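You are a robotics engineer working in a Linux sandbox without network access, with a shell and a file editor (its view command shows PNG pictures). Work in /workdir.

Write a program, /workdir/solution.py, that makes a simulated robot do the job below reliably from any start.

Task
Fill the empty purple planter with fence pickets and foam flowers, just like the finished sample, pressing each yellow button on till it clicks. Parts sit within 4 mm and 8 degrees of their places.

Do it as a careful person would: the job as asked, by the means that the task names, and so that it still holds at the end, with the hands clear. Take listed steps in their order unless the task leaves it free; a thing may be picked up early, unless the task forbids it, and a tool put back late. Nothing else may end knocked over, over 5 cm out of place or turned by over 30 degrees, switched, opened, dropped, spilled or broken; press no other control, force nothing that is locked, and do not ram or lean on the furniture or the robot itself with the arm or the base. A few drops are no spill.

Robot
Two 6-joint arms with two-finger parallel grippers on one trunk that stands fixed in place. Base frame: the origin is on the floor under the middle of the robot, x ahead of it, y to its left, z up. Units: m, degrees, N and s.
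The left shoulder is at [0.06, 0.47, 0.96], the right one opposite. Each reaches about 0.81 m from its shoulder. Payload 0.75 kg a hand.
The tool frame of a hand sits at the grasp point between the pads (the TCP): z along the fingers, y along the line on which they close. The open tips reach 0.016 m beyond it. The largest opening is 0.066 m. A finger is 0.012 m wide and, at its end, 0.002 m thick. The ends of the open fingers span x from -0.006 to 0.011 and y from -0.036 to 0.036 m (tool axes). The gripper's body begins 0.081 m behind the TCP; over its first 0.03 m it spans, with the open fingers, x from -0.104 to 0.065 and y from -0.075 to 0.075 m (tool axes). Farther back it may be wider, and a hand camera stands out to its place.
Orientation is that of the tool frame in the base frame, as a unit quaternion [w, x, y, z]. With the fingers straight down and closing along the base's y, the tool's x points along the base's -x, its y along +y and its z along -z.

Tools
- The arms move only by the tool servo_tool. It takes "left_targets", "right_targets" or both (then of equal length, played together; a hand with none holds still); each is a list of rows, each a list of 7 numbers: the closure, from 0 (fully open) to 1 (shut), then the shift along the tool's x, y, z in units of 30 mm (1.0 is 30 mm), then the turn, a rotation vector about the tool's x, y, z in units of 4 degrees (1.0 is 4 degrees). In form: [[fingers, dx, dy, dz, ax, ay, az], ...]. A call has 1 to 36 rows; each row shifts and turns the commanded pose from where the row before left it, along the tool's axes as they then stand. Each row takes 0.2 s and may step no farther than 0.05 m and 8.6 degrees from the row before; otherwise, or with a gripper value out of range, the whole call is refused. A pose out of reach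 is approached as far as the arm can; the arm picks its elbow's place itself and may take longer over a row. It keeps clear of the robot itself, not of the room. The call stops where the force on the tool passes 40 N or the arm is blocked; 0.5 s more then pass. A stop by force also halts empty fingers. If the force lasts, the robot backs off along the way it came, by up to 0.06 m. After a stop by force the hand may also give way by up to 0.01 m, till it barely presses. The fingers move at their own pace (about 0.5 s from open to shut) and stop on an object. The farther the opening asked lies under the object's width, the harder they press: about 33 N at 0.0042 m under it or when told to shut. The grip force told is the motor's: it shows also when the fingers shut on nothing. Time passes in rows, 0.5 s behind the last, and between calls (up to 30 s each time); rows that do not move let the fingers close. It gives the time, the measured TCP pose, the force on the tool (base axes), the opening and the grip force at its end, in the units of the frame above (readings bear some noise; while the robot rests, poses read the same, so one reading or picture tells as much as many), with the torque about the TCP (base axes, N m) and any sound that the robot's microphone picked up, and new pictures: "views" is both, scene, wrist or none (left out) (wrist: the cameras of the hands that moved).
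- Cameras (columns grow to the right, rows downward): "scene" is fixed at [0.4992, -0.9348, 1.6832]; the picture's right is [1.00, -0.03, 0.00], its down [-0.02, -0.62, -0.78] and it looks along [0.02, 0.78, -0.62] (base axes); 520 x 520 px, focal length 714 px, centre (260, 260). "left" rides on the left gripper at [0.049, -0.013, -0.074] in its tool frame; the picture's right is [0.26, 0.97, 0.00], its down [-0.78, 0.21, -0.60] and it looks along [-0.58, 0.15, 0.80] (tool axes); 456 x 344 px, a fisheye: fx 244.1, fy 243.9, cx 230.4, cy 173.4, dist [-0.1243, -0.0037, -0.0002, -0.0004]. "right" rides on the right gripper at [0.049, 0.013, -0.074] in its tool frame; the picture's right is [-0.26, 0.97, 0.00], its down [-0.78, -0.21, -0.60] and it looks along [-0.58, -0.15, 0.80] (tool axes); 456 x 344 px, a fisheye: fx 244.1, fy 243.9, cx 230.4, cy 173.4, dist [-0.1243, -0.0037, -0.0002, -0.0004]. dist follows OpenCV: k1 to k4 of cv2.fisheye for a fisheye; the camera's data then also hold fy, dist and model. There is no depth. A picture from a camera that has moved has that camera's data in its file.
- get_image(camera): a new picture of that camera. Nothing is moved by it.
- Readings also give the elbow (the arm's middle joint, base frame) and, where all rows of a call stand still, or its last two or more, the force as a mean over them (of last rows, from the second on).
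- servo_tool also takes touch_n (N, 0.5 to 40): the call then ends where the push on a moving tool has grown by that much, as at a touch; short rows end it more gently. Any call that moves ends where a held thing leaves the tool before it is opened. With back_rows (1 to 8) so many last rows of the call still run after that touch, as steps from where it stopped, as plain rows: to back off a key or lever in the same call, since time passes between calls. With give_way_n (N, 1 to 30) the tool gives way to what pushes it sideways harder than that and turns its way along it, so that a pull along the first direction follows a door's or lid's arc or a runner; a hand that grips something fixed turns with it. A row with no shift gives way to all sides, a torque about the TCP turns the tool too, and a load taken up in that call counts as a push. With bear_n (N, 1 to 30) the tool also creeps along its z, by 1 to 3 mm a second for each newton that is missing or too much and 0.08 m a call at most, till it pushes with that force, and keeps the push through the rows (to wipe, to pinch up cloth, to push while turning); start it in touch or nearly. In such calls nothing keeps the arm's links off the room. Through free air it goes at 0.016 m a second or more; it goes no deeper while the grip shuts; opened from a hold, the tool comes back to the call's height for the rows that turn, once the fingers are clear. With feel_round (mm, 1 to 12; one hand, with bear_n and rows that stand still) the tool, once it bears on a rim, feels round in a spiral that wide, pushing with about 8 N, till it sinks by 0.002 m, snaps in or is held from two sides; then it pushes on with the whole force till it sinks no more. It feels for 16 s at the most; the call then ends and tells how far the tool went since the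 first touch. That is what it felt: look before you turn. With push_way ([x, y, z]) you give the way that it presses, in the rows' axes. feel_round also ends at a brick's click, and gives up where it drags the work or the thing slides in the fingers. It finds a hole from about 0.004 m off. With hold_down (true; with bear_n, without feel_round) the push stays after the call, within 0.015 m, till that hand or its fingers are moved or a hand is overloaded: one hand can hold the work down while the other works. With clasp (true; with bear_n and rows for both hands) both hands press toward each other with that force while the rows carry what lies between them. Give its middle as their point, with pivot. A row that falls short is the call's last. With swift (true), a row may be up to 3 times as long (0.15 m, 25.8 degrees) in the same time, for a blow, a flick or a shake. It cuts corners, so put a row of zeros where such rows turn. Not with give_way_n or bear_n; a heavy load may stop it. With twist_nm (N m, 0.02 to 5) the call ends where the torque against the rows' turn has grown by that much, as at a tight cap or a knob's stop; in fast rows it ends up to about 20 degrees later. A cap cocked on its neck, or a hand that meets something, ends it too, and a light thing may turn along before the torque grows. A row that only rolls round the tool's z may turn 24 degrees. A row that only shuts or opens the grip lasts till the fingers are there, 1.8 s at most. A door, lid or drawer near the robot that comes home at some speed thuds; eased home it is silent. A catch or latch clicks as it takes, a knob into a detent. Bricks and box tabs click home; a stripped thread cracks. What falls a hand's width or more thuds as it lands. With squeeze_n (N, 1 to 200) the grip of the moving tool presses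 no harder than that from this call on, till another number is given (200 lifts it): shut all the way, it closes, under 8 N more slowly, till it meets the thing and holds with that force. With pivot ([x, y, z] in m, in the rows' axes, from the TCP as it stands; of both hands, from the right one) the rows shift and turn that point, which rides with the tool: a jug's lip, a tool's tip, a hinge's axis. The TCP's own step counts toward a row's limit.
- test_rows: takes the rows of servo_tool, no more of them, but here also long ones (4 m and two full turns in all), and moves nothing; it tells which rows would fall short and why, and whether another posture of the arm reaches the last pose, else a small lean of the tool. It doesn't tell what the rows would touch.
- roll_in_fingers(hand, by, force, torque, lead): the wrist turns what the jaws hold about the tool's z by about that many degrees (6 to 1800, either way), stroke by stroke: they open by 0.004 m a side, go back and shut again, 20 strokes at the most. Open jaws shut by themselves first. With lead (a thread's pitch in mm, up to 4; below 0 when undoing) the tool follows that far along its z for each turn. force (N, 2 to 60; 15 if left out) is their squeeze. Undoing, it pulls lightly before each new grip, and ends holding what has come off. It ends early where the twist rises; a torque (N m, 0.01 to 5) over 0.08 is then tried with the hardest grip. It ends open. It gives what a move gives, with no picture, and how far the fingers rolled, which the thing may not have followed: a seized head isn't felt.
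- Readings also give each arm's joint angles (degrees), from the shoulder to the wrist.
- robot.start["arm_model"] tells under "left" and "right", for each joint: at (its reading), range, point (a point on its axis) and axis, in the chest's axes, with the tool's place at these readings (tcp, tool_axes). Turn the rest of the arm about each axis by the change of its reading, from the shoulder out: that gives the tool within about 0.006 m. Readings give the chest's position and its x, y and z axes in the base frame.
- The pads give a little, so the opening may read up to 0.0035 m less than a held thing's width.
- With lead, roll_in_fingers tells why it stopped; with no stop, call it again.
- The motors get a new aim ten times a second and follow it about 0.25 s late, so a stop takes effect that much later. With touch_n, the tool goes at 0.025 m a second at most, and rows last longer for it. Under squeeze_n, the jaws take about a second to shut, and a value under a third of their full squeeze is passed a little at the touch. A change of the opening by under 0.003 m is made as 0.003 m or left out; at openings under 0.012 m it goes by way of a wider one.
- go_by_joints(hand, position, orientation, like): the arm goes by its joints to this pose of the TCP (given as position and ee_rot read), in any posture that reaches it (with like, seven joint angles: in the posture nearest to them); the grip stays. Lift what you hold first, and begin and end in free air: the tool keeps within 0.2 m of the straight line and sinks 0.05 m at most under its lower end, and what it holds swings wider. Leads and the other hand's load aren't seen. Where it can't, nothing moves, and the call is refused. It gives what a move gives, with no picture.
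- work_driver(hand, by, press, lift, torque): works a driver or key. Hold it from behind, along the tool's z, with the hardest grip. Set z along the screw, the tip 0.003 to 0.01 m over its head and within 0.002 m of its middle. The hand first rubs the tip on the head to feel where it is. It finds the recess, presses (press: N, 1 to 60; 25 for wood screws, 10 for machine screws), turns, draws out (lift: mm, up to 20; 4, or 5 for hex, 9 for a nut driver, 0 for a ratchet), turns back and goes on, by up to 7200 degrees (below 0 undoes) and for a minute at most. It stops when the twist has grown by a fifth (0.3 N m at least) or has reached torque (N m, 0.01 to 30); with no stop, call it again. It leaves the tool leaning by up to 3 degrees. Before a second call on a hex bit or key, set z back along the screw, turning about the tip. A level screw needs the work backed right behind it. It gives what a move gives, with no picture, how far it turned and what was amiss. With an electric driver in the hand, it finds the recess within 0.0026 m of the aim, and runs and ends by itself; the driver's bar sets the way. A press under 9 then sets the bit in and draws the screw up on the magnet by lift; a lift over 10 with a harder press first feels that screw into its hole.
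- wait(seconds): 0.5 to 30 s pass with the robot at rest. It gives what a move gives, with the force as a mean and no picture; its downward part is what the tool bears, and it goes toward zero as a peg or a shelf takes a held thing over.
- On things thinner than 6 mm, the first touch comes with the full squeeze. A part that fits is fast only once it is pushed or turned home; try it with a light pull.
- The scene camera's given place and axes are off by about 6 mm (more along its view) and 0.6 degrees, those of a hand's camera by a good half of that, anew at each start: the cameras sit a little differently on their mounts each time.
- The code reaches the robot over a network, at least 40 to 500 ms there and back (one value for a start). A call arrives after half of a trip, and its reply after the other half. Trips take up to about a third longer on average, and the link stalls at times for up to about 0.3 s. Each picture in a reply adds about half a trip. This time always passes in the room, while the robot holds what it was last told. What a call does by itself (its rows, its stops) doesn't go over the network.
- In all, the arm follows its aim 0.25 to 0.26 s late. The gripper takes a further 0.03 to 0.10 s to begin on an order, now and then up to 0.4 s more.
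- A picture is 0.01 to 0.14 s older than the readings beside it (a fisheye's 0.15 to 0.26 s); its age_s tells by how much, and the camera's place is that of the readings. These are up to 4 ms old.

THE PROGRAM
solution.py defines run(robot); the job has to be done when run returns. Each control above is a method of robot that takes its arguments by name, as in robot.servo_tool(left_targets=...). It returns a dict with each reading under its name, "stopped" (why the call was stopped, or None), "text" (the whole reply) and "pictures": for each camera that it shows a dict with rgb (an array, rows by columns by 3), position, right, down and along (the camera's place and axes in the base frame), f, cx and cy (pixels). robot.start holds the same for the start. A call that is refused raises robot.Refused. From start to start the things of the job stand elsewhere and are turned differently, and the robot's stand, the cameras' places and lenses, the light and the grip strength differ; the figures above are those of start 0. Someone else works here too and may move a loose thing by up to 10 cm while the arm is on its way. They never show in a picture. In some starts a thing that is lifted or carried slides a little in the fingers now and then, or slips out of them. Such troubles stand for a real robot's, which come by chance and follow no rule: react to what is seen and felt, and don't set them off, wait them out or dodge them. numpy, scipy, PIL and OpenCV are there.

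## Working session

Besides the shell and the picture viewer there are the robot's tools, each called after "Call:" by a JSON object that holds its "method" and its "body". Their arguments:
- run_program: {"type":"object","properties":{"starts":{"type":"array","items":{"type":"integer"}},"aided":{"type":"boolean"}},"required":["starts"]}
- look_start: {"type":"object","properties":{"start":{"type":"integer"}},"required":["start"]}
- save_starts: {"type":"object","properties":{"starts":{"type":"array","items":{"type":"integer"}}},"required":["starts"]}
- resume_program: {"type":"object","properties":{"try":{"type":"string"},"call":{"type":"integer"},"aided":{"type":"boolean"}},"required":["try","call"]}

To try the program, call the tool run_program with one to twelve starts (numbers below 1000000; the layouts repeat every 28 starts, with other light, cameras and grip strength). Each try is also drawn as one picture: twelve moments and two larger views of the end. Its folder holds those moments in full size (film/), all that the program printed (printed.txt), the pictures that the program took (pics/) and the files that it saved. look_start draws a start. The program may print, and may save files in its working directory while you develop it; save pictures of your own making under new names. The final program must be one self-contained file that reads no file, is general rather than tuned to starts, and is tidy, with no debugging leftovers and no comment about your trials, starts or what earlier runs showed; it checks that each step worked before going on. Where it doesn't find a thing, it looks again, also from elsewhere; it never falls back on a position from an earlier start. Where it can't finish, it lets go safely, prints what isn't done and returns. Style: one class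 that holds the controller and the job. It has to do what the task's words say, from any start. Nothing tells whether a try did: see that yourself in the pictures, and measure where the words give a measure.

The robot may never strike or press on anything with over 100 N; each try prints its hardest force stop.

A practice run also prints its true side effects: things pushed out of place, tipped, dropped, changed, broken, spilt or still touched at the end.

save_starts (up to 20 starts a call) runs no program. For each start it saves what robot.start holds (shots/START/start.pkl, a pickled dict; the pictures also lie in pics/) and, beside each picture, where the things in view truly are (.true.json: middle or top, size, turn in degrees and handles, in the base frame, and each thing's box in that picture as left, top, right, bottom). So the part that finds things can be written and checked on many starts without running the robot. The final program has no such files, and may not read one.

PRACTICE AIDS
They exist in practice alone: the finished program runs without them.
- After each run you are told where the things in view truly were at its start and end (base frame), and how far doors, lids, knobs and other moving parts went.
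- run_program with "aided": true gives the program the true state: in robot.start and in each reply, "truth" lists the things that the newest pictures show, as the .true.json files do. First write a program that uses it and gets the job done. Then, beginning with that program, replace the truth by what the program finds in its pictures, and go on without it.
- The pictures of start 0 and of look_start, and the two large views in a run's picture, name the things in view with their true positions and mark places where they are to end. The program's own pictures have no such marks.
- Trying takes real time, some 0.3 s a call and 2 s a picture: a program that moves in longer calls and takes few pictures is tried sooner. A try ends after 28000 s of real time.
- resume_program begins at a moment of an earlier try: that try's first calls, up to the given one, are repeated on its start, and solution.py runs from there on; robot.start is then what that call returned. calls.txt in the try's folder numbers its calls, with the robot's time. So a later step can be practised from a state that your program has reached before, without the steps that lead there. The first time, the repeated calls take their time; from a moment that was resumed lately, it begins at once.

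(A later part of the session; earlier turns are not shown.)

Call:
{"method": "run_program", "body": {"starts": [1000,1001,1002,1003,1004,1005,1006,1007,1008,1009,1010,1011], "aided": false}}

```text
start 1000: the program ran to its end; ended at 1137 s after 836 calls; force stops 0; side effects: none; picture: runs/043_start1000/film.png
truly, at the start (base frame, m): doll planter middle [0.467, 0.081, 0.778], turned 88.0 degrees; short fence picket middle [0.483, -0.154, 0.816], turned -89.0 degrees; tall fence picket middle [0.483, -0.199, 0.828], turned -89.0 degrees; tall fence picket middle [0.481, -0.064, 0.828], turned -89.0 degrees; short fence picket middle [0.482, -0.109, 0.816], turned -89.0 degrees; medium flower stem middle [0.444, -0.132, 0.81], turned -89.0 degrees; foam blossom middle [0.339, -0.137, 0.764], turned -60.0 degrees; tall flower stem middle [0.445, -0.187, 0.823], turned -89.0 degrees; foam blossom middle [0.357, 0.278, 0.764], turned -154.0 degrees; short flower stem middle [0.443, -0.077, 0.799], turned -89.0 degrees; foam blossom middle [0.346, 0.165, 0.764], turned -108.0 degrees; flower button middle [0.303, -0.023, 0.766], turned 79.0 degrees; flower button middle [0.362, -0.06, 0.766], turned -39.0 degrees; flower button middle [0.273, 0.154, 0.766], turned 28.0 degrees; stick holder middle [0.466, -0.131, 0.771], turned -89.0 degrees; glue dish middle [0.57, 0.105, 0.771], turned -90.0 degrees
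truly, at the end (base frame, m): doll planter middle [0.466, 0.082, 0.778], turned 88.0 degrees; short fence picket middle [0.438, 0.016, 0.822], turned -92.0 degrees; tall fence picket middle [0.442, 0.061, 0.834], turned -92.0 degrees; tall fence picket middle [0.441, 0.106, 0.834], turned -92.0 degrees; short fence picket middle [0.445, 0.151, 0.822], turned -92.0 degrees; medium flower stem middle [0.477, 0.026, 0.819], turned -17.0 degrees; foam blossom middle [0.477, 0.026, 0.856], turned 32.0 degrees; tall flower stem middle [0.478, 0.081, 0.832], turned -12.0 degrees; foam blossom middle [0.478, 0.081, 0.881], turned 153.0 degrees; short flower stem middle [0.481, 0.136, 0.808], turned -47.0 degrees; foam blossom middle [0.481, 0.136, 0.834], turned -33.0 degrees; flower button middle [0.481, 0.136, 0.844], turned 138.0 degrees; flower button middle [0.477, 0.026, 0.866], turned -11.0 degrees; flower button middle [0.478, 0.081, 0.891], turned 107.0 degrees; sample planter middle [0.424, 0.415, 0.829], turned -90.0 degrees; foam strip middle [0.579, 0.465, 0.761], turned -91.0 degrees
truly, parts that move: glue gun trigger slides from 0 (shut) to 10 (open) mm: -0 at the start, -0 to -0 on the way, -0 at the end; punch lever turns from 0 (shut) to 20 (open) degrees: -0 at the start, -0 to -0 on the way, -0 at the end; punch ram slides from 0 (shut) to 22 (open) mm: 22 at the start, 22 to 22 on the way, 22 at the end; punch catch drawer slides from 0 (shut) to 62 (open) mm: 0 at the start, 0 to 0 on the way, 0 at the end; right desk drawer slides from 0 (shut) to 320 (open) mm: 0 at the start, 0 to 0 on the way, 0 at the end

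start 1001: the program ran to its end; ended at 960 s after 776 calls; force stops 0; side effects: none; picture: runs/043_start1001/film.png
truly, at the start (base frame, m): doll planter middle [0.433, 0.089, 0.778], turned -87.0 degrees; short fence picket middle [0.466, -0.148, 0.816], turned -96.0 degrees; tall fence picket middle [0.46, -0.192, 0.828], turned -96.0 degrees; tall fence picket middle [0.474, -0.058, 0.828], turned -96.0 degrees; short fence picket middle [0.47, -0.103, 0.816], turned -96.0 degrees; medium flower stem middle [0.429, -0.121, 0.81], turned -96.0 degrees; foam blossom middle [0.293, -0.054, 0.764], turned 168.0 degrees; tall flower stem middle [0.424, -0.176, 0.823], turned -96.0 degrees; foam blossom middle [0.318, 0.331, 0.764], turned -165.0 degrees; short flower stem middle [0.435, -0.067, 0.799], turned -96.0 degrees; foam blossom middle [0.297, 0.242, 0.764], turned 45.0 degrees; flower button middle [0.361, -0.051, 0.766], turned 18.0 degrees; flower button middle [0.347, 0.161, 0.766], turned 148.0 degrees; flower button middle [0.346, -0.106, 0.766], turned 35.0 degrees; stick holder middle [0.451, -0.124, 0.771], turned -96.0 degrees; sample planter middle [0.457, 0.316, 0.829], turned -95.0 degrees
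truly, at the end (base frame, m): doll planter middle [0.433, 0.089, 0.778], turned -87.0 degrees; short fence picket middle [0.453, 0.158, 0.822], turned -87.0 degrees; tall fence picket middle [0.458, 0.068, 0.834], turned -87.0 degrees; tall fence picket middle [0.456, 0.113, 0.834], turned -87.0 degrees; short fence picket middle [0.461, 0.023, 0.822], turned -87.0 degrees; medium flower stem middle [0.417, 0.143, 0.819], turned -122.0 degrees; foam blossom middle [0.416, 0.143, 0.856], turned -147.0 degrees; tall flower stem middle [0.42, 0.089, 0.832], turned -27.0 degrees; foam blossom middle [0.42, 0.089, 0.881], turned -91.0 degrees; short flower stem middle [0.424, 0.034, 0.808], turned -101.0 degrees; foam blossom middle [0.425, 0.034, 0.834], turned 154.0 degrees; flower button middle [0.417, 0.143, 0.866], turned 36.0 degrees; flower button middle [0.42, 0.089, 0.891], turned 75.0 degrees; flower button middle [0.424, 0.034, 0.844], turned -21.0 degrees; sample planter middle [0.457, 0.316, 0.829], turned -95.0 degrees; foam strip middle [0.583, 0.52, 0.761], turned -95.0 degrees
truly, parts that move: glue gun trigger slides from 0 (shut) to 10 (open) mm: -0 at the start, -0 to -0 on the way, -0 at the end; punch lever turns from 0 (shut) to 20 (open) degrees: -0 at the start, -0 to -0 on the way, -0 at the end; punch ram slides from 0 (shut) to 22 (open) mm: 22 at the start, 22 to 22 on the way, 22 at the end; punch catch drawer slides from 0 (shut) to 62 (open) mm: 0 at the start, 0 to 0 on the way, 0 at the end; right desk drawer slides from 0 (shut) to 320 (open) mm: 0 at the start, 0 to 0 on the way, 0 at the end

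start 1002: the program ran to its end; ended at 1304 s after 768 calls; force stops 0; side effects: none; picture: runs/043_start1002/film.png
truly, at the start (base frame, m): doll planter middle [0.457, 0.086, 0.778], turned -73.0 degrees; short fence picket middle [0.457, -0.146, 0.816], turned -91.0 degrees; tall fence picket middle [0.456, -0.191, 0.828], turned -91.0 degrees; tall fence picket middle [0.459, -0.056, 0.828], turned -91.0 degrees; short fence picket middle [0.459, -0.101, 0.816], turned -91.0 degrees; medium flower stem middle [0.419, -0.122, 0.81], turned -91.0 degrees; foam blossom middle [0.346, 0.106, 0.764], turned 109.0 degrees; tall flower stem middle [0.418, -0.177, 0.823], turned -91.0 degrees; foam blossom middle [0.259, 0.056, 0.764], turned 121.0 degrees; short flower stem middle [0.42, -0.067, 0.799], turned -91.0 degrees; foam blossom middle [0.304, 0.215, 0.764], turned 143.0 degrees; flower button middle [0.321, 0.045, 0.766], turned 120.0 degrees; flower button middle [0.287, -0.051, 0.766], turned -122.0 degrees; flower button middle [0.511, -0.063, 0.766], turned -164.0 degrees; stick holder middle [0.441, -0.123, 0.771], turned -91.0 degrees; glue gun trigger middle [0.594, -0.063, 0.775], slid to -0.0 (shut 0.0, open 0.01)
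truly, at the end (base frame, m): doll planter middle [0.457, 0.086, 0.778], turned -73.0 degrees; short fence picket middle [0.46, 0.158, 0.822], turned -74.0 degrees; tall fence picket middle [0.489, 0.072, 0.834], turned -73.0 degrees; tall fence picket middle [0.473, 0.115, 0.834], turned -73.0 degrees; short fence picket middle [0.5, 0.029, 0.822], turned -73.0 degrees; medium flower stem middle [0.429, 0.135, 0.819], turned -28.0 degrees; foam blossom middle [0.429, 0.136, 0.856], turned -133.0 degrees; tall flower stem middle [0.445, 0.082, 0.832], turned -11.0 degrees; foam blossom middle [0.445, 0.083, 0.881], turned -71.0 degrees; foam blossom middle [0.462, 0.03, 0.834], turned 108.0 degrees; flower button middle [0.429, 0.135, 0.866], turned 137.0 degrees; flower button middle [0.445, 0.082, 0.891], turned -160.0 degrees; flower button middle [0.462, 0.03, 0.844], turned -117.0 degrees; sample planter middle [0.363, 0.409, 0.829], turned -81.0 degrees; foam strip middle [0.583, 0.52, 0.761], turned -95.0 degrees; foam strip middle [0.579, 0.465, 0.761], turned -91.0 degrees
truly, parts that move: glue gun trigger slides from 0 (shut) to 10 (open) mm: -0 at the start, -0 to -0 on the way, -0 at the end; punch lever turns from 0 (shut) to 20 (open) degrees: -0 at the start, -0 to -0 on the way, -0 at the end; punch ram slides from 0 (shut) to 22 (open) mm: 22 at the start, 22 to 22 on the way, 22 at the end; punch catch drawer slides from 0 (shut) to 62 (open) mm: 0 at the start, 0 to 0 on the way, 0 at the end; right desk drawer slides from 0 (shut) to 320 (open) mm: 0 at the start, 0 to 0 on the way, 0 at the end
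Setback: the red blossom is not where it should be.

start 1003: the program ran to its end; ended at 1368 s after 815 calls; force stops 0; side effects: none; picture: runs/043_start1003/film.png
truly, at the start (base frame, m): doll planter middle [0.467, 0.147, 0.778], turned -78.0 degrees; short fence picket middle [0.374, -0.117, 0.816], turned -104.0 degrees; tall fence picket middle [0.362, -0.16, 0.828], turned -104.0 degrees; tall fence picket middle [0.394, -0.029, 0.828], turned -104.0 degrees; short fence picket middle [0.384, -0.073, 0.816], turned -104.0 degrees; medium flower stem middle [0.341, -0.086, 0.81], turned -104.0 degrees; foam blossom middle [0.243, 0.103, 0.764], turned 117.0 degrees; tall flower stem middle [0.328, -0.139, 0.823], turned -104.0 degrees; foam blossom middle [0.318, 0.3, 0.764], turned -50.0 degrees; short flower stem middle [0.354, -0.032, 0.799], turned -104.0 degrees; foam blossom middle [0.314, 0.186, 0.764], turned 110.0 degrees; flower button middle [0.328, 0.095, 0.766], turned 119.0 degrees; flower button middle [0.341, 0.051, 0.766], turned -138.0 degrees; flower button middle [0.447, -0.222, 0.766], turned 87.0 degrees; stick holder middle [0.362, -0.091, 0.771], turned -104.0 degrees; glue gun trigger middle [0.594, -0.063, 0.775], slid to -0.0 (shut 0.0, open 0.01)
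truly, at the end (base frame, m): doll planter middle [0.465, 0.144, 0.778], turned -81.0 degrees; short fence picket middle [0.499, 0.081, 0.822], turned 99.0 degrees; tall fence picket middle [0.486, 0.171, 0.834], turned -81.0 degrees; tall fence picket middle [0.49, 0.126, 0.834], turned -81.0 degrees; short fence picket middle [0.478, 0.215, 0.822], turned -81.0 degrees; medium flower stem middle [0.444, 0.196, 0.819], turned -81.0 degrees; foam blossom middle [0.443, 0.196, 0.856], turned -81.0 degrees; tall flower stem middle [0.453, 0.142, 0.832], turned 6.0 degrees; foam blossom middle [0.452, 0.142, 0.881], turned -21.0 degrees; short flower stem middle [0.462, 0.087, 0.808], turned -22.0 degrees; foam blossom middle [0.461, 0.087, 0.834], turned 102.0 degrees; flower button middle [0.453, 0.142, 0.891], turned 142.0 degrees; flower button middle [0.444, 0.196, 0.866], turned -112.0 degrees; sample planter middle [0.431, 0.391, 0.829], turned -91.0 degrees; foam strip middle [0.583, 0.52, 0.761], turned -95.0 degrees; foam strip middle [0.579, 0.465, 0.761], turned -91.0 degrees
truly, parts that move: glue gun trigger slides from 0 (shut) to 10 (open) mm: -0 at the start, -0 to -0 on the way, -0 at the end; punch lever turns from 0 (shut) to 20 (open) degrees: -0 at the start, -0 to -0 on the way, -0 at the end; punch ram slides from 0 (shut) to 22 (open) mm: 22 at the start, 22 to 22 on the way, 22 at the end; punch catch drawer slides from 0 (shut) to 62 (open) mm: 0 at the start, 0 to 0 on the way, 0 at the end; right desk drawer slides from 0 (shut) to 320 (open) mm: 0 at the start, 0 to 0 on the way, 0 at the end
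Setback: the button is not where it should be.

start 1004: the program ran to its end; ended at 1328 s after 835 calls; force stops 0; side effects: none; picture: runs/043_start1004/film.png
truly, at the start (base frame, m): doll planter middle [0.478, 0.124, 0.778], turned -94.0 degrees; short fence picket middle [0.47, -0.136, 0.816], turned -94.0 degrees; tall fence picket middle [0.467, -0.181, 0.828], turned -94.0 degrees; tall fence picket middle [0.476, -0.046, 0.828], turned -94.0 degrees; short fence picket middle [0.473, -0.091, 0.816], turned -94.0 degrees; medium flower stem middle [0.433, -0.111, 0.81], turned -94.0 degrees; foam blossom middle [0.358, -0.102, 0.764], turned -54.0 degrees; tall flower stem middle [0.43, -0.166, 0.823], turned -94.0 degrees; foam blossom middle [0.338, 0.107, 0.764], turned 1.0 degrees; short flower stem middle [0.437, -0.056, 0.799], turned -94.0 degrees; foam blossom middle [0.282, 0.235, 0.764], turned 20.0 degrees; flower button middle [0.373, 0.187, 0.766], turned 77.0 degrees; flower button middle [0.273, 0.053, 0.766], turned 140.0 degrees; flower button middle [0.398, 0.089, 0.766], turned 18.0 degrees; glue dish middle [0.57, 0.105, 0.771], turned -90.0 degrees; sample planter middle [0.375, 0.388, 0.829], turned -63.0 degrees
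truly, at the end (base frame, m): doll planter middle [0.477, 0.125, 0.778], turned -93.0 degrees; short fence picket middle [0.505, 0.191, 0.822], turned -95.0 degrees; tall fence picket middle [0.502, 0.101, 0.834], turned -93.0 degrees; tall fence picket middle [0.504, 0.146, 0.834], turned -93.0 degrees; short fence picket middle [0.499, 0.056, 0.822], turned -93.0 degrees; medium flower stem middle [0.468, 0.18, 0.819], turned -113.0 degrees; foam blossom middle [0.467, 0.18, 0.856], turned 27.0 degrees; tall flower stem middle [0.465, 0.125, 0.832], turned -26.0 degrees; foam blossom middle [0.465, 0.125, 0.881], turned 27.0 degrees; short flower stem middle [0.462, 0.071, 0.808], turned -65.0 degrees; foam blossom middle [0.461, 0.071, 0.834], turned 147.0 degrees; flower button middle [0.468, 0.18, 0.866], turned 101.0 degrees; flower button middle [0.465, 0.125, 0.891], turned 108.0 degrees; flower button middle [0.462, 0.071, 0.844], turned 62.0 degrees; sample planter middle [0.375, 0.388, 0.829], turned -63.0 degrees; foam strip middle [0.583, 0.52, 0.761], turned -95.0 degrees
truly, parts that move: glue gun trigger slides from 0 (shut) to 10 (open) mm: -0 at the start, -0 to -0 on the way, -0 at the end; punch lever turns from 0 (shut) to 20 (open) degrees: -0 at the start, -0 to -0 on the way, -0 at the end; punch ram slides from 0 (shut) to 22 (open) mm: 22 at the start, 22 to 22 on the way, 22 at the end; punch catch drawer slides from 0 (shut) to 62 (open) mm: 0 at the start, 0 to 0 on the way, 0 at the end; right desk drawer slides from 0 (shut) to 320 (open) mm: 0 at the start, 0 to 0 on the way, 0 at the end

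start 1005: the program ran to its end; ended at 1094 s after 759 calls; force stops 0; side effects: none; picture: runs/043_start1005/film.png
truly, at the start (base frame, m): doll planter middle [0.48, 0.113, 0.778], turned -88.0 degrees; short fence picket middle [0.419, -0.121, 0.816], turned -84.0 degrees; tall fence picket middle [0.423, -0.166, 0.828], turned -84.0 degrees; tall fence picket middle [0.41, -0.031, 0.828], turned -84.0 degrees; short fence picket middle [0.415, -0.076, 0.816], turned -84.0 degrees; medium flower stem middle [0.378, -0.102, 0.81], turned -84.0 degrees; foam blossom middle [0.37, 0.112, 0.764], turned -2.0 degrees; tall flower stem middle [0.384, -0.157, 0.823], turned -84.0 degrees; foam blossom middle [0.395, 0.205, 0.764], turned 72.0 degrees; short flower stem middle [0.373, -0.048, 0.799], turned -84.0 degrees; foam blossom middle [0.319, 0.299, 0.764], turned 58.0 degrees; flower button middle [0.309, -0.137, 0.766], turned 115.0 degrees; flower button middle [0.265, -0.083, 0.766], turned -33.0 degrees; flower button middle [0.483, -0.205, 0.766], turned -47.0 degrees; stick holder middle [0.4, -0.1, 0.771], turned -84.0 degrees; glue gun trigger middle [0.594, -0.063, 0.775], slid to -0.0 (shut 0.0, open 0.01)
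truly, at the end (base frame, m): doll planter middle [0.48, 0.113, 0.778], turned -88.0 degrees; short fence picket middle [0.507, 0.047, 0.822], turned -88.0 degrees; tall fence picket middle [0.503, 0.136, 0.834], turned -88.0 degrees; tall fence picket middle [0.503, 0.091, 0.834], turned -88.0 degrees; short fence picket middle [0.503, 0.181, 0.822], turned -88.0 degrees; medium flower stem middle [0.466, 0.167, 0.819], turned -89.0 degrees; foam blossom middle [0.465, 0.167, 0.856], turned 33.0 degrees; tall flower stem middle [0.467, 0.112, 0.832], turned -12.0 degrees; foam blossom middle [0.464, 0.113, 0.881], turned 93.0 degrees; short flower stem middle [0.471, 0.057, 0.808], turned -30.0 degrees; foam blossom middle [0.47, 0.057, 0.834], turned -146.0 degrees; flower button middle [0.466, 0.167, 0.866], turned 178.0 degrees; flower button middle [0.465, 0.113, 0.891], turned 93.0 degrees; flower button middle [0.471, 0.057, 0.844], turned 5.0 degrees; sample planter middle [0.442, 0.342, 0.829], turned -88.0 degrees; foam strip middle [0.583, 0.52, 0.761], turned -95.0 degrees
truly, parts that move: glue gun trigger slides from 0 (shut) to 10 (open) mm: -0 at the start, -0 to -0 on the way, -0 at the end; punch lever turns from 0 (shut) to 20 (open) degrees: -0 at the start, -0 to -0 on the way, -0 at the end; punch ram slides from 0 (shut) to 22 (open) mm: 22 at the start, 22 to 22 on the way, 22 at the end; punch catch drawer slides from 0 (shut) to 62 (open) mm: 0 at the start, 0 to 0 on the way, 0 at the end

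start 1006: the program ran to its end; ended at 1272 s after 783 calls; force stops 0; side effects: none; picture: runs/043_start1006/film.png
truly, at the start (base frame, m): doll planter middle [0.482, 0.004, 0.778], turned -91.0 degrees; short fence picket middle [0.486, -0.253, 0.816], turned -90.0 degrees; tall fence picket middle [0.485, -0.298, 0.828], turned -90.0 degrees; tall fence picket middle [0.485, -0.163, 0.828], turned -90.0 degrees; short fence picket middle [0.486, -0.208, 0.816], turned -90.0 degrees; medium flower stem middle [0.447, -0.231, 0.81], turned -90.0 degrees; foam blossom middle [0.397, -0.082, 0.764], turned -179.0 degrees; tall flower stem middle [0.447, -0.286, 0.823], turned -90.0 degrees; foam blossom middle [0.379, 0.067, 0.764], turned -36.0 degrees; short flower stem middle [0.447, -0.176, 0.799], turned -90.0 degrees; foam blossom middle [0.286, 0.027, 0.764], turned 2.0 degrees; flower button middle [0.364, -0.025, 0.766], turned 113.0 degrees; flower button middle [0.438, 0.138, 0.766], turned 6.0 degrees; flower button middle [0.309, -0.07, 0.766], turned 81.0 degrees; stick holder middle [0.469, -0.231, 0.771], turned -90.0 degrees; glue gun trigger middle [0.594, -0.163, 0.775], slid to -0.0 (shut 0.0, open 0.01)
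truly, at the end (base frame, m): doll planter middle [0.481, 0.005, 0.778], turned -91.0 degrees; short fence picket middle [0.506, -0.063, 0.822], turned -91.0 degrees; tall fence picket middle [0.505, -0.018, 0.834], turned -91.0 degrees; tall fence picket middle [0.506, 0.027, 0.834], turned -91.0 degrees; short fence picket middle [0.505, 0.072, 0.822], turned -91.0 degrees; medium flower stem middle [0.47, 0.06, 0.819], turned -32.0 degrees; foam blossom middle [0.47, 0.059, 0.856], turned -150.0 degrees; tall flower stem middle [0.469, 0.005, 0.832], turned -115.0 degrees; foam blossom middle [0.469, 0.006, 0.881], turned -31.0 degrees; short flower stem middle [0.469, -0.05, 0.808], turned -92.0 degrees; foam blossom middle [0.468, -0.05, 0.834], turned -91.0 degrees; flower button middle [0.469, -0.05, 0.844], turned 68.0 degrees; flower button middle [0.469, 0.005, 0.891], turned -39.0 degrees; flower button middle [0.47, 0.06, 0.866], turned 126.0 degrees; sample planter middle [0.436, 0.318, 0.829], turned -68.0 degrees; foam strip middle [0.583, 0.42, 0.761], turned -95.0 degrees
truly, parts that move: glue gun trigger slides from 0 (shut) to 10 (open) mm: -0 at the start, -0 to -0 on the way, -0 at the end; punch lever turns from 0 (shut) to 20 (open) degrees: -0 at the start, -0 to -0 on the way, -0 at the end; punch ram slides from 0 (shut) to 22 (open) mm: 22 at the start, 22 to 22 on the way, 22 at the end; punch catch drawer slides from 0 (shut) to 62 (open) mm: 0 at the start, 0 to 0 on the way, 0 at the end; right desk drawer slides from 0 (shut) to 320 (open) mm: 0 at the start, 0 to 0 on the way, 0 at the end

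start 1007: the program ran to its end; ended at 1238 s after 767 calls; force stops 0; side effects: none; picture: runs/043_start1007/film.png
truly, at the start (base frame, m): doll planter middle [0.42, 0.049, 0.778], turned -94.0 degrees; short fence picket middle [0.444, -0.181, 0.816], turned -94.0 degrees; tall fence picket middle [0.44, -0.225, 0.828], turned -94.0 degrees; tall fence picket middle [0.449, -0.091, 0.828], turned -94.0 degrees; short fence picket middle [0.447, -0.136, 0.816], turned -94.0 degrees; medium flower stem middle [0.406, -0.156, 0.81], turned -94.0 degrees; foam blossom middle [0.304, -0.072, 0.764], turned -3.0 degrees; tall flower stem middle [0.403, -0.211, 0.823], turned -94.0 degrees; foam blossom middle [0.276, 0.087, 0.764], turned 159.0 degrees; short flower stem middle [0.41, -0.101, 0.799], turned -94.0 degrees; foam blossom middle [0.32, -0.004, 0.764], turned -8.0 degrees; flower button middle [0.345, -0.231, 0.766], turned -38.0 degrees; flower button middle [0.346, 0.103, 0.766], turned -9.0 degrees; flower button middle [0.505, 0.074, 0.766], turned 146.0 degrees; stick holder middle [0.428, -0.157, 0.771], turned -94.0 degrees; sample planter middle [0.386, 0.323, 0.829], turned -110.0 degrees
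truly, at the end (base frame, m): doll planter middle [0.42, 0.049, 0.778], turned -94.0 degrees; short fence picket middle [0.438, -0.02, 0.822], turned -94.0 degrees; tall fence picket middle [0.442, 0.026, 0.834], turned 86.0 degrees; tall fence picket middle [0.447, 0.07, 0.834], turned -94.0 degrees; short fence picket middle [0.448, 0.115, 0.822], turned -93.0 degrees; medium flower stem middle [0.411, 0.105, 0.819], turned -33.0 degrees; foam blossom middle [0.411, 0.105, 0.856], turned 87.0 degrees; foam blossom middle [0.409, 0.05, 0.881], turned 147.0 degrees; foam blossom middle [0.404, -0.006, 0.834], turned -33.0 degrees; flower button middle [0.405, -0.005, 0.844], turned 3.0 degrees; flower button middle [0.411, 0.105, 0.866], turned -57.0 degrees; flower button middle [0.408, 0.05, 0.891], turned 135.0 degrees; sample planter middle [0.386, 0.323, 0.829], turned -110.0 degrees; foam strip middle [0.583, 0.47, 0.761], turned -95.0 degrees; foam strip middle [0.579, 0.415, 0.761], turned -91.0 degrees; foam strip middle [0.575, 0.36, 0.761], turned -87.0 degrees
truly, parts that move: glue gun trigger slides from 0 (shut) to 10 (open) mm: -0 at the start, -0 to -0 on the way, -0 at the end; punch lever turns from 0 (shut) to 20 (open) degrees: -0 at the start, -0 to -0 on the way, -0 at the end; punch ram slides from 0 (shut) to 22 (open) mm: 22 at the start, 22 to 22 on the way, 22 at the end; punch catch drawer slides from 0 (shut) to 62 (open) mm: 0 at the start, 0 to 0 on the way, 0 at the end; right desk drawer slides from 0 (shut) to 320 (open) mm: 0 at the start, 0 to 0 on the way, 0 at the end
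Setback: the button is not where it should be.

start 1008: the program ran to its end; ended at 1047 s after 786 calls; force stops 0; side effects: none; picture: runs/043_start1008/film.png
truly, at the start (base frame, m): doll planter middle [0.496, 0.136, 0.778], turned -87.0 degrees; short fence picket middle [0.519, -0.11, 0.816], turned -82.0 degrees; tall fence picket middle [0.524, -0.155, 0.828], turned -82.0 degrees; tall fence picket middle [0.506, -0.021, 0.828], turned -82.0 degrees; short fence picket middle [0.513, -0.066, 0.816], turned -82.0 degrees; medium flower stem middle [0.477, -0.093, 0.81], turned -82.0 degrees; foam blossom middle [0.326, -0.126, 0.764], turned 18.0 degrees; tall flower stem middle [0.485, -0.148, 0.823], turned -82.0 degrees; foam blossom middle [0.345, 0.111, 0.764], turned -89.0 degrees; short flower stem middle [0.47, -0.039, 0.799], turned -82.0 degrees; foam blossom middle [0.344, 0.332, 0.764], turned 165.0 degrees; flower button middle [0.323, -0.018, 0.766], turned 89.0 degrees; flower button middle [0.424, 0.098, 0.766], turned -158.0 degrees; flower button middle [0.395, 0.05, 0.766], turned 89.0 degrees; sample planter middle [0.472, 0.38, 0.829], turned -120.0 degrees; punch lever middle [0.667, 0.285, 0.847], turned to -0.0 degrees (shut 0.0, open 20.0)
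truly, at the end (base frame, m): doll planter middle [0.496, 0.136, 0.778], turned -87.0 degrees; short fence picket middle [0.524, 0.07, 0.822], turned -87.0 degrees; tall fence picket middle [0.518, 0.16, 0.834], turned -88.0 degrees; tall fence picket middle [0.523, 0.116, 0.834], turned -87.0 degrees; short fence picket middle [0.516, 0.205, 0.822], turned -86.0 degrees; foam blossom middle [0.48, 0.189, 0.856], turned 94.0 degrees; tall flower stem middle [0.484, 0.135, 0.832], turned -26.0 degrees; foam blossom middle [0.483, 0.135, 0.881], turned -26.0 degrees; foam blossom middle [0.487, 0.081, 0.834], turned 94.0 degrees; flower button middle [0.481, 0.19, 0.866], turned 138.0 degrees; flower button middle [0.484, 0.135, 0.891], turned -169.0 degrees; flower button middle [0.487, 0.081, 0.844], turned 138.0 degrees; sample planter middle [0.472, 0.38, 0.829], turned -120.0 degrees; foam strip middle [0.629, 0.515, 0.761], turned -91.0 degrees; foam strip middle [0.633, 0.57, 0.761], turned -95.0 degrees; foam strip middle [0.625, 0.46, 0.761], turned -87.0 degrees
truly, parts that move: punch lever turns from 0 (shut) to 20 (open) degrees: -0 at the start, -0 to -0 on the way, -0 at the end; glue gun trigger slides from 0 (shut) to 10 (open) mm: -0 at the start, -0 to -0 on the way, -0 at the end; punch ram slides from 0 (shut) to 22 (open) mm: 22 at the start, 22 to 22 on the way, 22 at the end; punch catch drawer slides from 0 (shut) to 62 (open) mm: 0 at the start, 0 to 0 on the way, 0 at the end; right desk drawer slides from 0 (shut) to 320 (open) mm: 0 at the start, 0 to 0 on the way, 0 at the end

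start 1009: the program ran to its end; ended at 790 s after 572 calls; force stops 0; side effects: none; picture: runs/043_start1009/film.png
truly, at the start (base frame, m): doll planter middle [0.332, 0.041, 0.778], turned 171.0 degrees; short fence picket middle [0.467, -0.158, 0.816], turned -90.0 degrees; tall fence picket middle [0.466, -0.203, 0.828], turned -90.0 degrees; tall fence picket middle [0.466, -0.068, 0.828], turned -90.0 degrees; short fence picket middle [0.467, -0.113, 0.816], turned -90.0 degrees; medium flower stem middle [0.428, -0.135, 0.81], turned -90.0 degrees; foam blossom middle [0.347, -0.149, 0.764], turned 78.0 degrees; tall flower stem middle [0.428, -0.19, 0.823], turned -90.0 degrees; foam blossom middle [0.433, 0.164, 0.764], turned 105.0 degrees; short flower stem middle [0.428, -0.08, 0.799], turned -90.0 degrees; foam blossom middle [0.349, 0.141, 0.764], turned 49.0 degrees; flower button middle [0.347, -0.048, 0.766], turned -169.0 degrees; flower button middle [0.288, 0.139, 0.766], turned 70.0 degrees; flower button middle [0.631, -0.185, 0.766], turned 120.0 degrees; sample planter middle [0.421, 0.357, 0.829], turned -90.0 degrees; punch lever middle [0.617, 0.235, 0.847], turned to -0.0 degrees (shut 0.0, open 20.0)
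truly, at the end (base frame, m): doll planter middle [0.332, 0.041, 0.778], turned 171.0 degrees; short fence picket middle [0.261, 0.029, 0.822], turned -10.0 degrees; tall fence picket middle [0.35, 0.012, 0.834], turned -9.0 degrees; tall fence picket middle [0.306, 0.019, 0.834], turned -9.0 degrees; short fence picket middle [0.395, 0.007, 0.822], turned -9.0 degrees; medium flower stem middle [0.388, 0.044, 0.819], turned -69.0 degrees; foam blossom middle [0.388, 0.044, 0.856], turned 170.0 degrees; tall flower stem middle [0.333, 0.053, 0.832], turned -54.0 degrees; foam blossom middle [0.333, 0.054, 0.881], turned 170.0 degrees; foam blossom middle [0.281, 0.061, 0.834], turned 169.0 degrees; flower button middle [0.388, 0.044, 0.866], turned 108.0 degrees; flower button middle [0.28, 0.062, 0.844], turned 45.0 degrees; flower button middle [0.333, 0.053, 0.891], turned 154.0 degrees; sample planter middle [0.421, 0.357, 0.829], turned -90.0 degrees; foam strip middle [0.583, 0.52, 0.761], turned -95.0 degrees; foam strip middle [0.579, 0.465, 0.761], turned -91.0 degrees
truly, parts that move: punch lever turns from 0 (shut) to 20 (open) degrees: -0 at the start, -0 to -0 on the way, -0 at the end; glue gun trigger slides from 0 (shut) to 10 (open) mm: -0 at the start, -0 to -0 on the way, -0 at the end; right desk drawer slides from 0 (shut) to 320 (open) mm: 0 at the start, 0 to 0 on the way, 0 at the end; punch catch drawer slides from 0 (shut) to 62 (open) mm: 0 at the start, 0 to 0 on the way, 0 at the end; glue gun switch slides from 0 (shut) to 9 (open) mm: 0 at the start, 0 to 0 on the way, 0 at the end

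start 1010: the program ran to its end; ended at 1024 s after 801 calls; force stops 0; side effects: none; picture: runs/043_start1010/film.png
truly, at the start (base frame, m): doll planter middle [0.429, 0.113, 0.778], turned -96.0 degrees; short fence picket middle [0.457, -0.16, 0.816], turned -82.0 degrees; tall fence picket middle [0.463, -0.205, 0.828], turned -82.0 degrees; tall fence picket middle [0.445, -0.071, 0.828], turned -82.0 degrees; short fence picket middle [0.451, -0.115, 0.816], turned -82.0 degrees; medium flower stem middle [0.416, -0.143, 0.81], turned -82.0 degrees; foam blossom middle [0.306, -0.044, 0.764], turned 140.0 degrees; tall flower stem middle [0.423, -0.197, 0.823], turned -82.0 degrees; foam blossom middle [0.328, 0.056, 0.764], turned 37.0 degrees; short flower stem middle [0.409, -0.088, 0.799], turned -82.0 degrees; foam blossom middle [0.311, 0.218, 0.764], turned -103.0 degrees; flower button middle [0.509, 0.129, 0.766], turned 16.0 degrees; flower button middle [0.305, 0.114, 0.766], turned -161.0 degrees; flower button middle [0.265, 0.127, 0.766], turned 43.0 degrees; stick holder middle [0.438, -0.14, 0.771], turned -82.0 degrees; punch lever middle [0.617, 0.235, 0.847], turned to -0.0 degrees (shut 0.0, open 20.0)
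truly, at the end (base frame, m): doll planter middle [0.429, 0.113, 0.778], turned -96.0 degrees; short fence picket middle [0.459, 0.177, 0.822], turned -96.0 degrees; tall fence picket middle [0.45, 0.088, 0.834], turned -96.0 degrees; tall fence picket middle [0.455, 0.133, 0.834], turned -96.0 degrees; short fence picket middle [0.446, 0.043, 0.822], turned -96.0 degrees; medium flower stem middle [0.422, 0.168, 0.819], turned -97.0 degrees; foam blossom middle [0.422, 0.168, 0.856], turned -156.0 degrees; tall flower stem middle [0.416, 0.114, 0.832], turned 39.0 degrees; foam blossom middle [0.416, 0.115, 0.881], turned 87.0 degrees; foam blossom middle [0.411, 0.059, 0.834], turned 24.0 degrees; flower button middle [0.416, 0.114, 0.891], turned 73.0 degrees; flower button middle [0.422, 0.168, 0.866], turned -137.0 degrees; flower button middle [0.411, 0.059, 0.844], turned 171.0 degrees; sample planter middle [0.429, 0.408, 0.829], turned -106.0 degrees; foam strip middle [0.583, 0.52, 0.761], turned -95.0 degrees; foam strip middle [0.579, 0.465, 0.761], turned -91.0 degrees
truly, parts that move: punch lever turns from 0 (shut) to 20 (open) degrees: -0 at the start, -0 to -0 on the way, -0 at the end; glue gun trigger slides from 0 (shut) to 10 (open) mm: -0 at the start, -0 to -0 on the way, -0 at the end; punch ram slides from 0 (shut) to 22 (open) mm: 22 at the start, 22 to 22 on the way, 22 at the end; punch catch drawer slides from 0 (shut) to 62 (open) mm: 0 at the start, 0 to 0 on the way, 0 at the end

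start 1011: the program ran to its end; ended at 1087 s after 835 calls; force stops 0; side effects: none; picture: runs/043_start1011/film.png
truly, at the start (base frame, m): doll planter middle [0.452, 0.106, 0.778], turned -80.0 degrees; short fence picket middle [0.475, -0.171, 0.816], turned -89.0 degrees; tall fence picket middle [0.475, -0.216, 0.828], turned -89.0 degrees; tall fence picket middle [0.473, -0.081, 0.828], turned -89.0 degrees; short fence picket middle [0.475, -0.126, 0.816], turned -89.0 degrees; medium flower stem middle [0.436, -0.149, 0.81], turned -89.0 degrees; foam blossom middle [0.335, -0.12, 0.764], turned 158.0 degrees; tall flower stem middle [0.437, -0.204, 0.823], turned -89.0 degrees; foam blossom middle [0.284, 0.059, 0.764], turned -63.0 degrees; short flower stem middle [0.435, -0.094, 0.799], turned -89.0 degrees; foam blossom middle [0.319, 0.279, 0.764], turned 146.0 degrees; flower button middle [0.32, 0.133, 0.766], turned 55.0 degrees; flower button middle [0.368, 0.058, 0.766], turned 13.0 degrees; flower button middle [0.351, 0.173, 0.766], turned -59.0 degrees; stick holder middle [0.458, -0.148, 0.771], turned -89.0 degrees; sample planter middle [0.447, 0.338, 0.829], turned -83.0 degrees
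truly, at the end (base frame, m): doll planter middle [0.452, 0.104, 0.778], turned -81.0 degrees; short fence picket middle [0.486, 0.042, 0.822], turned -81.0 degrees; tall fence picket middle [0.479, 0.086, 0.834], turned -81.0 degrees; tall fence picket middle [0.472, 0.13, 0.834], turned -80.0 degrees; short fence picket middle [0.465, 0.174, 0.822], turned -81.0 degrees; medium flower stem middle [0.431, 0.157, 0.819], turned -4.0 degrees; foam blossom middle [0.431, 0.157, 0.856], turned -139.0 degrees; tall flower stem middle [0.44, 0.103, 0.832], turned -20.0 degrees; foam blossom middle [0.439, 0.102, 0.881], turned -22.0 degrees; short flower stem middle [0.449, 0.048, 0.808], turned -53.0 degrees; foam blossom middle [0.449, 0.047, 0.834], turned 100.0 degrees; flower button middle [0.44, 0.103, 0.891], turned 64.0 degrees; flower button middle [0.449, 0.048, 0.844], turned 51.0 degrees; flower button middle [0.431, 0.157, 0.866], turned -107.0 degrees; sample planter middle [0.447, 0.338, 0.829], turned -83.0 degrees; foam strip middle [0.583, 0.52, 0.761], turned -95.0 degrees
truly, parts that move: glue gun trigger slides from 0 (shut) to 10 (open) mm: -0 at the start, -0 to -0 on the way, -0 at the end; punch lever turns from 0 (shut) to 20 (open) degrees: -0 at the start, -0 to -0 on the way, -0 at the end; glue gun switch slides from 0 (shut) to 9 (open) mm: 0 at the start, 0 to 0 on the way, 0 at the end; punch catch drawer slides from 0 (shut) to 62 (open) mm: 0 at the start, 0 to 0 on the way, 0 at the end; punch ram slides from 0 (shut) to 22 (open) mm: 22 at the start, 22 to 22 on the way, 22 at the end; right desk drawer slides from 0 (shut) to 320 (open) mm: 0 at the start, 0 to 0 on the way, 0 at the end
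```

View /workdir/runs/043_start1003/film.png

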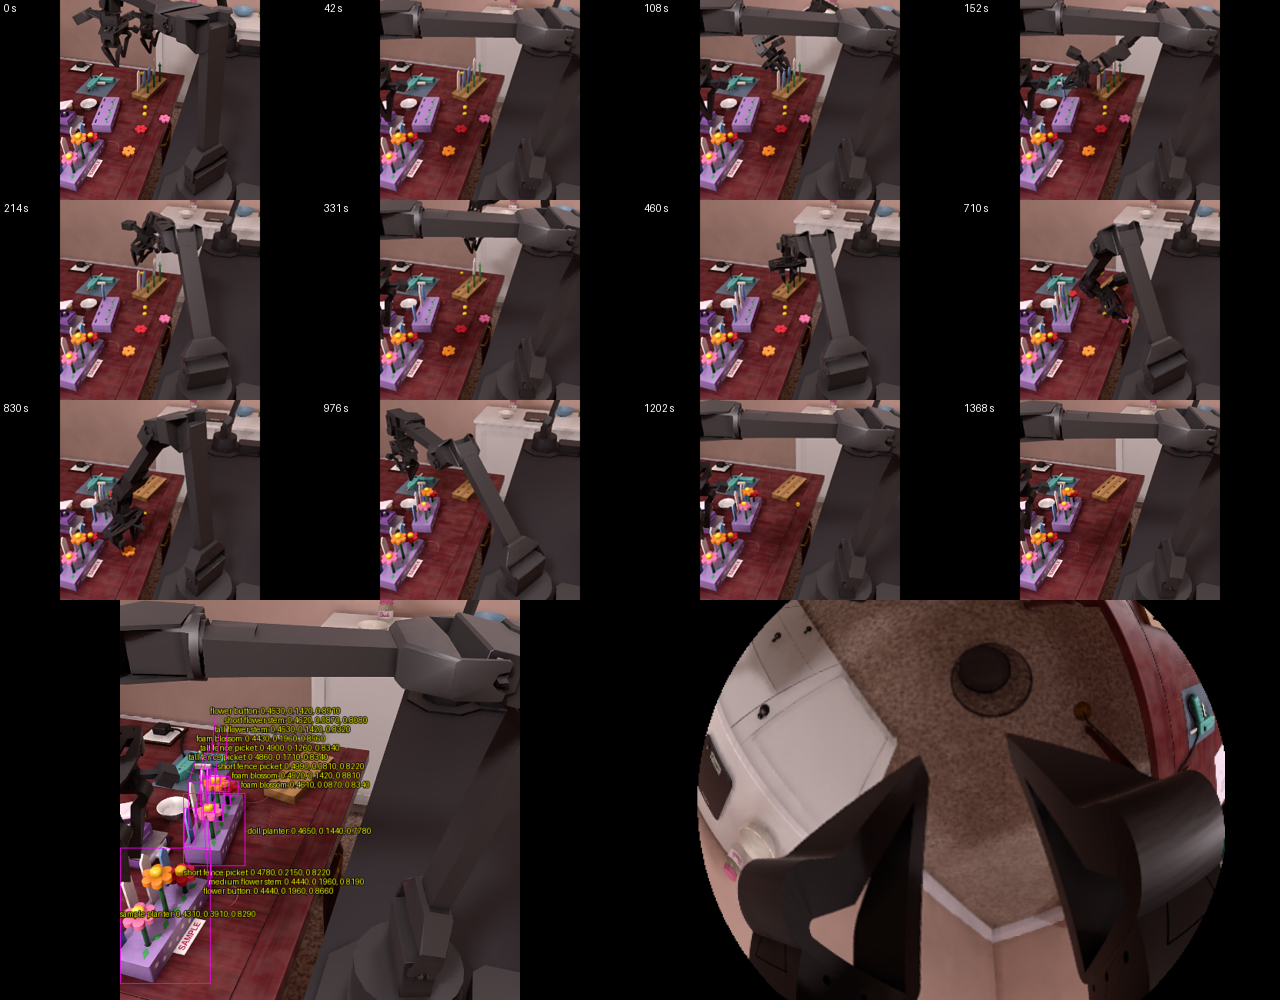

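```bash
cd /workdir && ls runs/043_start1003 runs/043_start1003/film; ls runs/043_start1003/pics | tail -8; cat runs/043_start1003/printed.txt; head -5 runs/043_start1003/calls.txt; for d in runs/043_*; do echo $d $(grep -ci "snap\|click" $d/calls.txt) $(grep -c "left the tool" $d/calls.txt); done
```

```text
runs/043_start1003:
calls.txt
film
film.png
pics
printed.txt
solution.py

runs/043_start1003/film:
00_0s.png
01_42s.png
02_108s.png
03_152s.png
04_214s.png
05_331s.png
06_460s.png
07_710s.png
08_830s.png
09_976s.png
10_1202s.png
11_1368s.png
863_left.json
863_left.png
868_left.json
868_left.png
870_left.json
870_left.png
872_left.json
872_left.png
Setback: the button is not where it should be.
1 3.9 s servo_tool
2 6.9 s servo_tool
3 7.2 s get_image
4 11.3 s servo_tool
5 11.6 s get_image
runs/043_start1000 0 0
runs/043_start1001 0 0
runs/043_start1002 0 0
runs/043_start1003 0 0
runs/043_start1004 0 0
runs/043_start1005 0 0
runs/043_start1006 0 0
runs/043_start1007 0 0
runs/043_start1008 0 0
runs/043_start1009 0 0
runs/043_start1010 0 0
runs/043_start1011 0 0
```

```bash
cd /workdir && cat > ends.py <<'EOF'
import sys,glob,cv2,numpy as np
run=sys.argv[1];tiles=[]
for d in sorted(glob.glob('runs/%s_start*'%run)):
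    p=sorted(glob.glob(d+'/pics/*.png'),key=lambda f:int(f.split('/')[-1].split('_')[0]))[-1]
    im=cv2.imread(p)
    im=cv2.resize(im[20:250,80:380],None,fx=1.4,fy=1.4,interpolation=cv2.INTER_CUBIC)
    cv2.putText(im,d.split('start')[1],(5,20),0,0.7,(0,255,255),2);tiles.append(im)
while len(tiles)%3: tiles.append(0*tiles[0])
cv2.imwrite('v/ends.png',np.vstack([np.hstack(tiles[i:i+3]) for i in range(0,len(tiles),3)]))
EOF
python3 ends.py 043; for d in runs/043_*; do echo $d $(cat $d/printed.txt); done
```

```text
runs/043_start1000
runs/043_start1001
runs/043_start1002 Setback: the red blossom is not where it should be.
runs/043_start1003 Setback: the button is not where it should be.
runs/043_start1004
runs/043_start1005
runs/043_start1006
runs/043_start1007 Setback: the button is not where it should be.
runs/043_start1008
runs/043_start1009
runs/043_start1010
runs/043_start1011
```

View /workdir/v/ends.png

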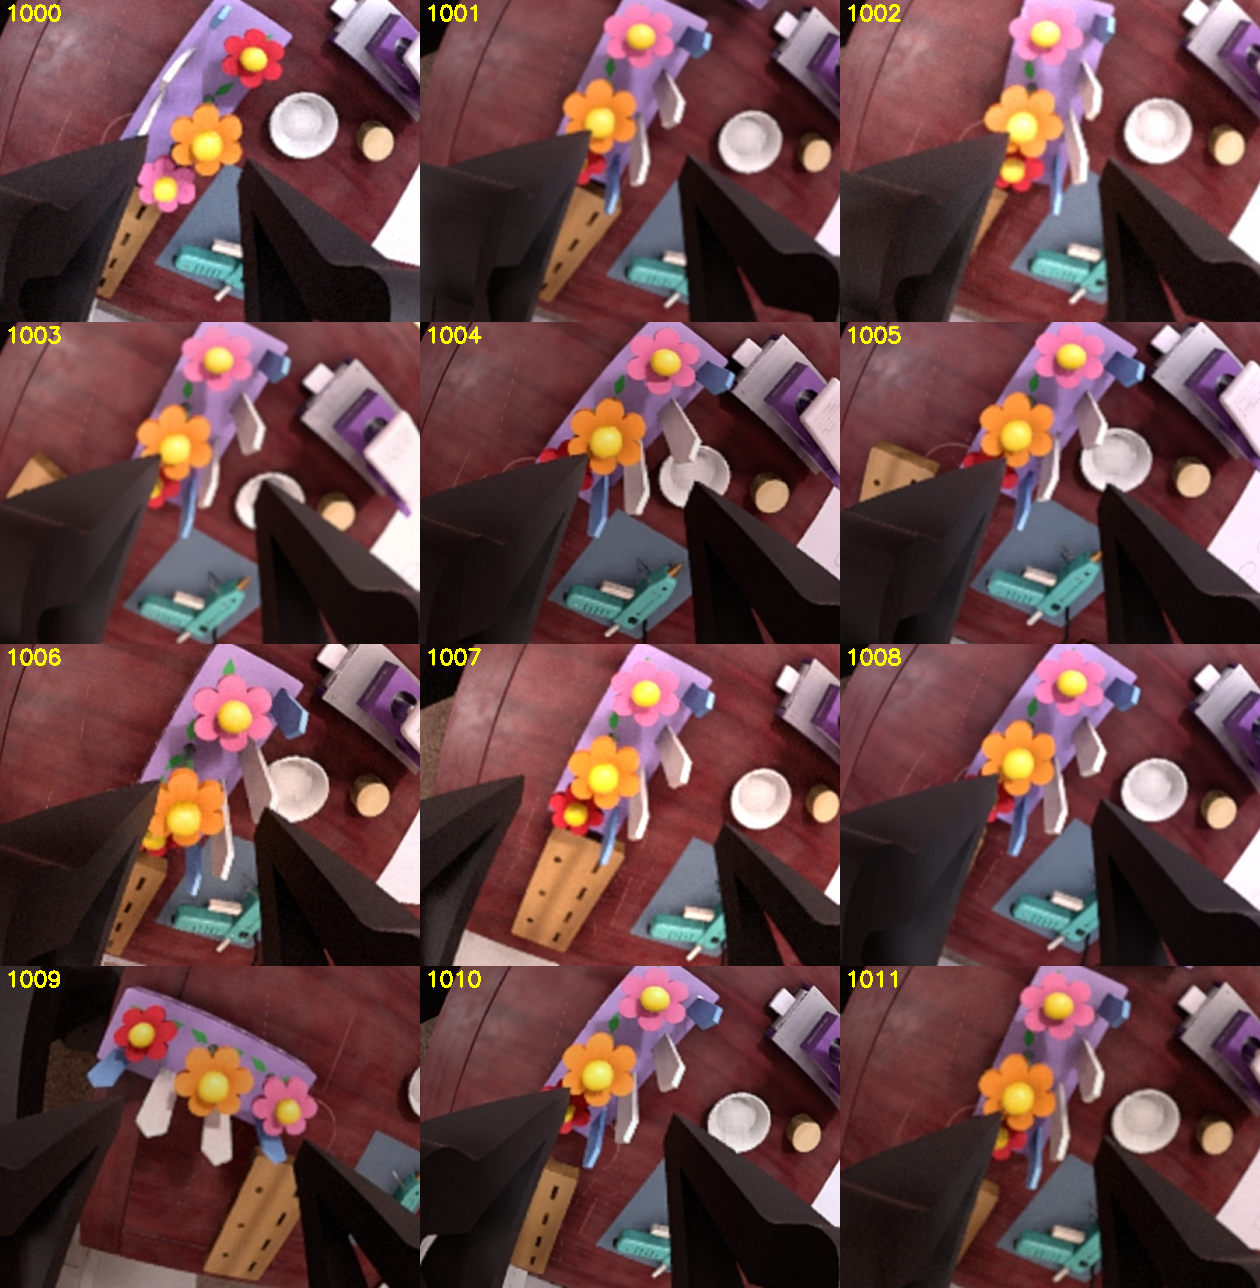

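```bash
cd /workdir && cat > pics.py <<'EOF'
import sys,glob,cv2,numpy as np
d='runs/'+sys.argv[1];t0,t1=float(sys.argv[2]),float(sys.argv[3]);every=int(sys.argv[4]) if len(sys.argv)>4 else 1
times={int(l.split()[0]):float(l.split()[1]) for l in open(d+'/calls.txt') if l[0].isdigit()}
ps=sorted(glob.glob(d+'/pics/*.png'),key=lambda f:int(f.split('/')[-1].split('_')[0]))
calls=[k for k,l in zip(times,open(d+'/calls.txt')) if 'get_image' in l]
ps=[p for p in ps if not p.split('/')[-1].startswith('000')]
print(len(ps),len(calls));tiles=[]
for p,c in [(p,c) for p,c in zip(ps,calls) if t0<=times[c]<=t1][::every]:
    im=cv2.resize(cv2.imread(p),(320,241),interpolation=cv2.INTER_AREA)
    cv2.putText(im,'%s %d'%(p.split('/')[-1][:-4],times[c]),(3,16),0,0.5,(0,255,255),1);tiles.append(im)
while len(tiles)%4: tiles.append(0*tiles[0])
cv2.imwrite('v/p.png',np.vstack([np.hstack(tiles[i:i+4]) for i in range(0,len(tiles),4)]));print(len(tiles))
EOF
python3 - <<'EOF'
import glob
for s in (1002,1003,1007):
    L=[l.split() for l in open('/workdir/runs/043_start%d/calls.txt'%s)]
    gaps=[(L[i][0],L[i][1],round(float(L[i][1])-float(L[i-1][1]))) for i in range(1,len(L)) if float(L[i][1])-float(L[i-1][1])>11]
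    print(s,gaps)
EOF
python3 pics.py 043_start1003 1150 1400 2
```

```text
1002 [('19', '64.9', 19), ('28', '96.3', 14)]
1003 [('19', '61.1', 19), ('28', '90.5', 12)]
1007 [('19', '62.5', 18)]
213 213
20
```

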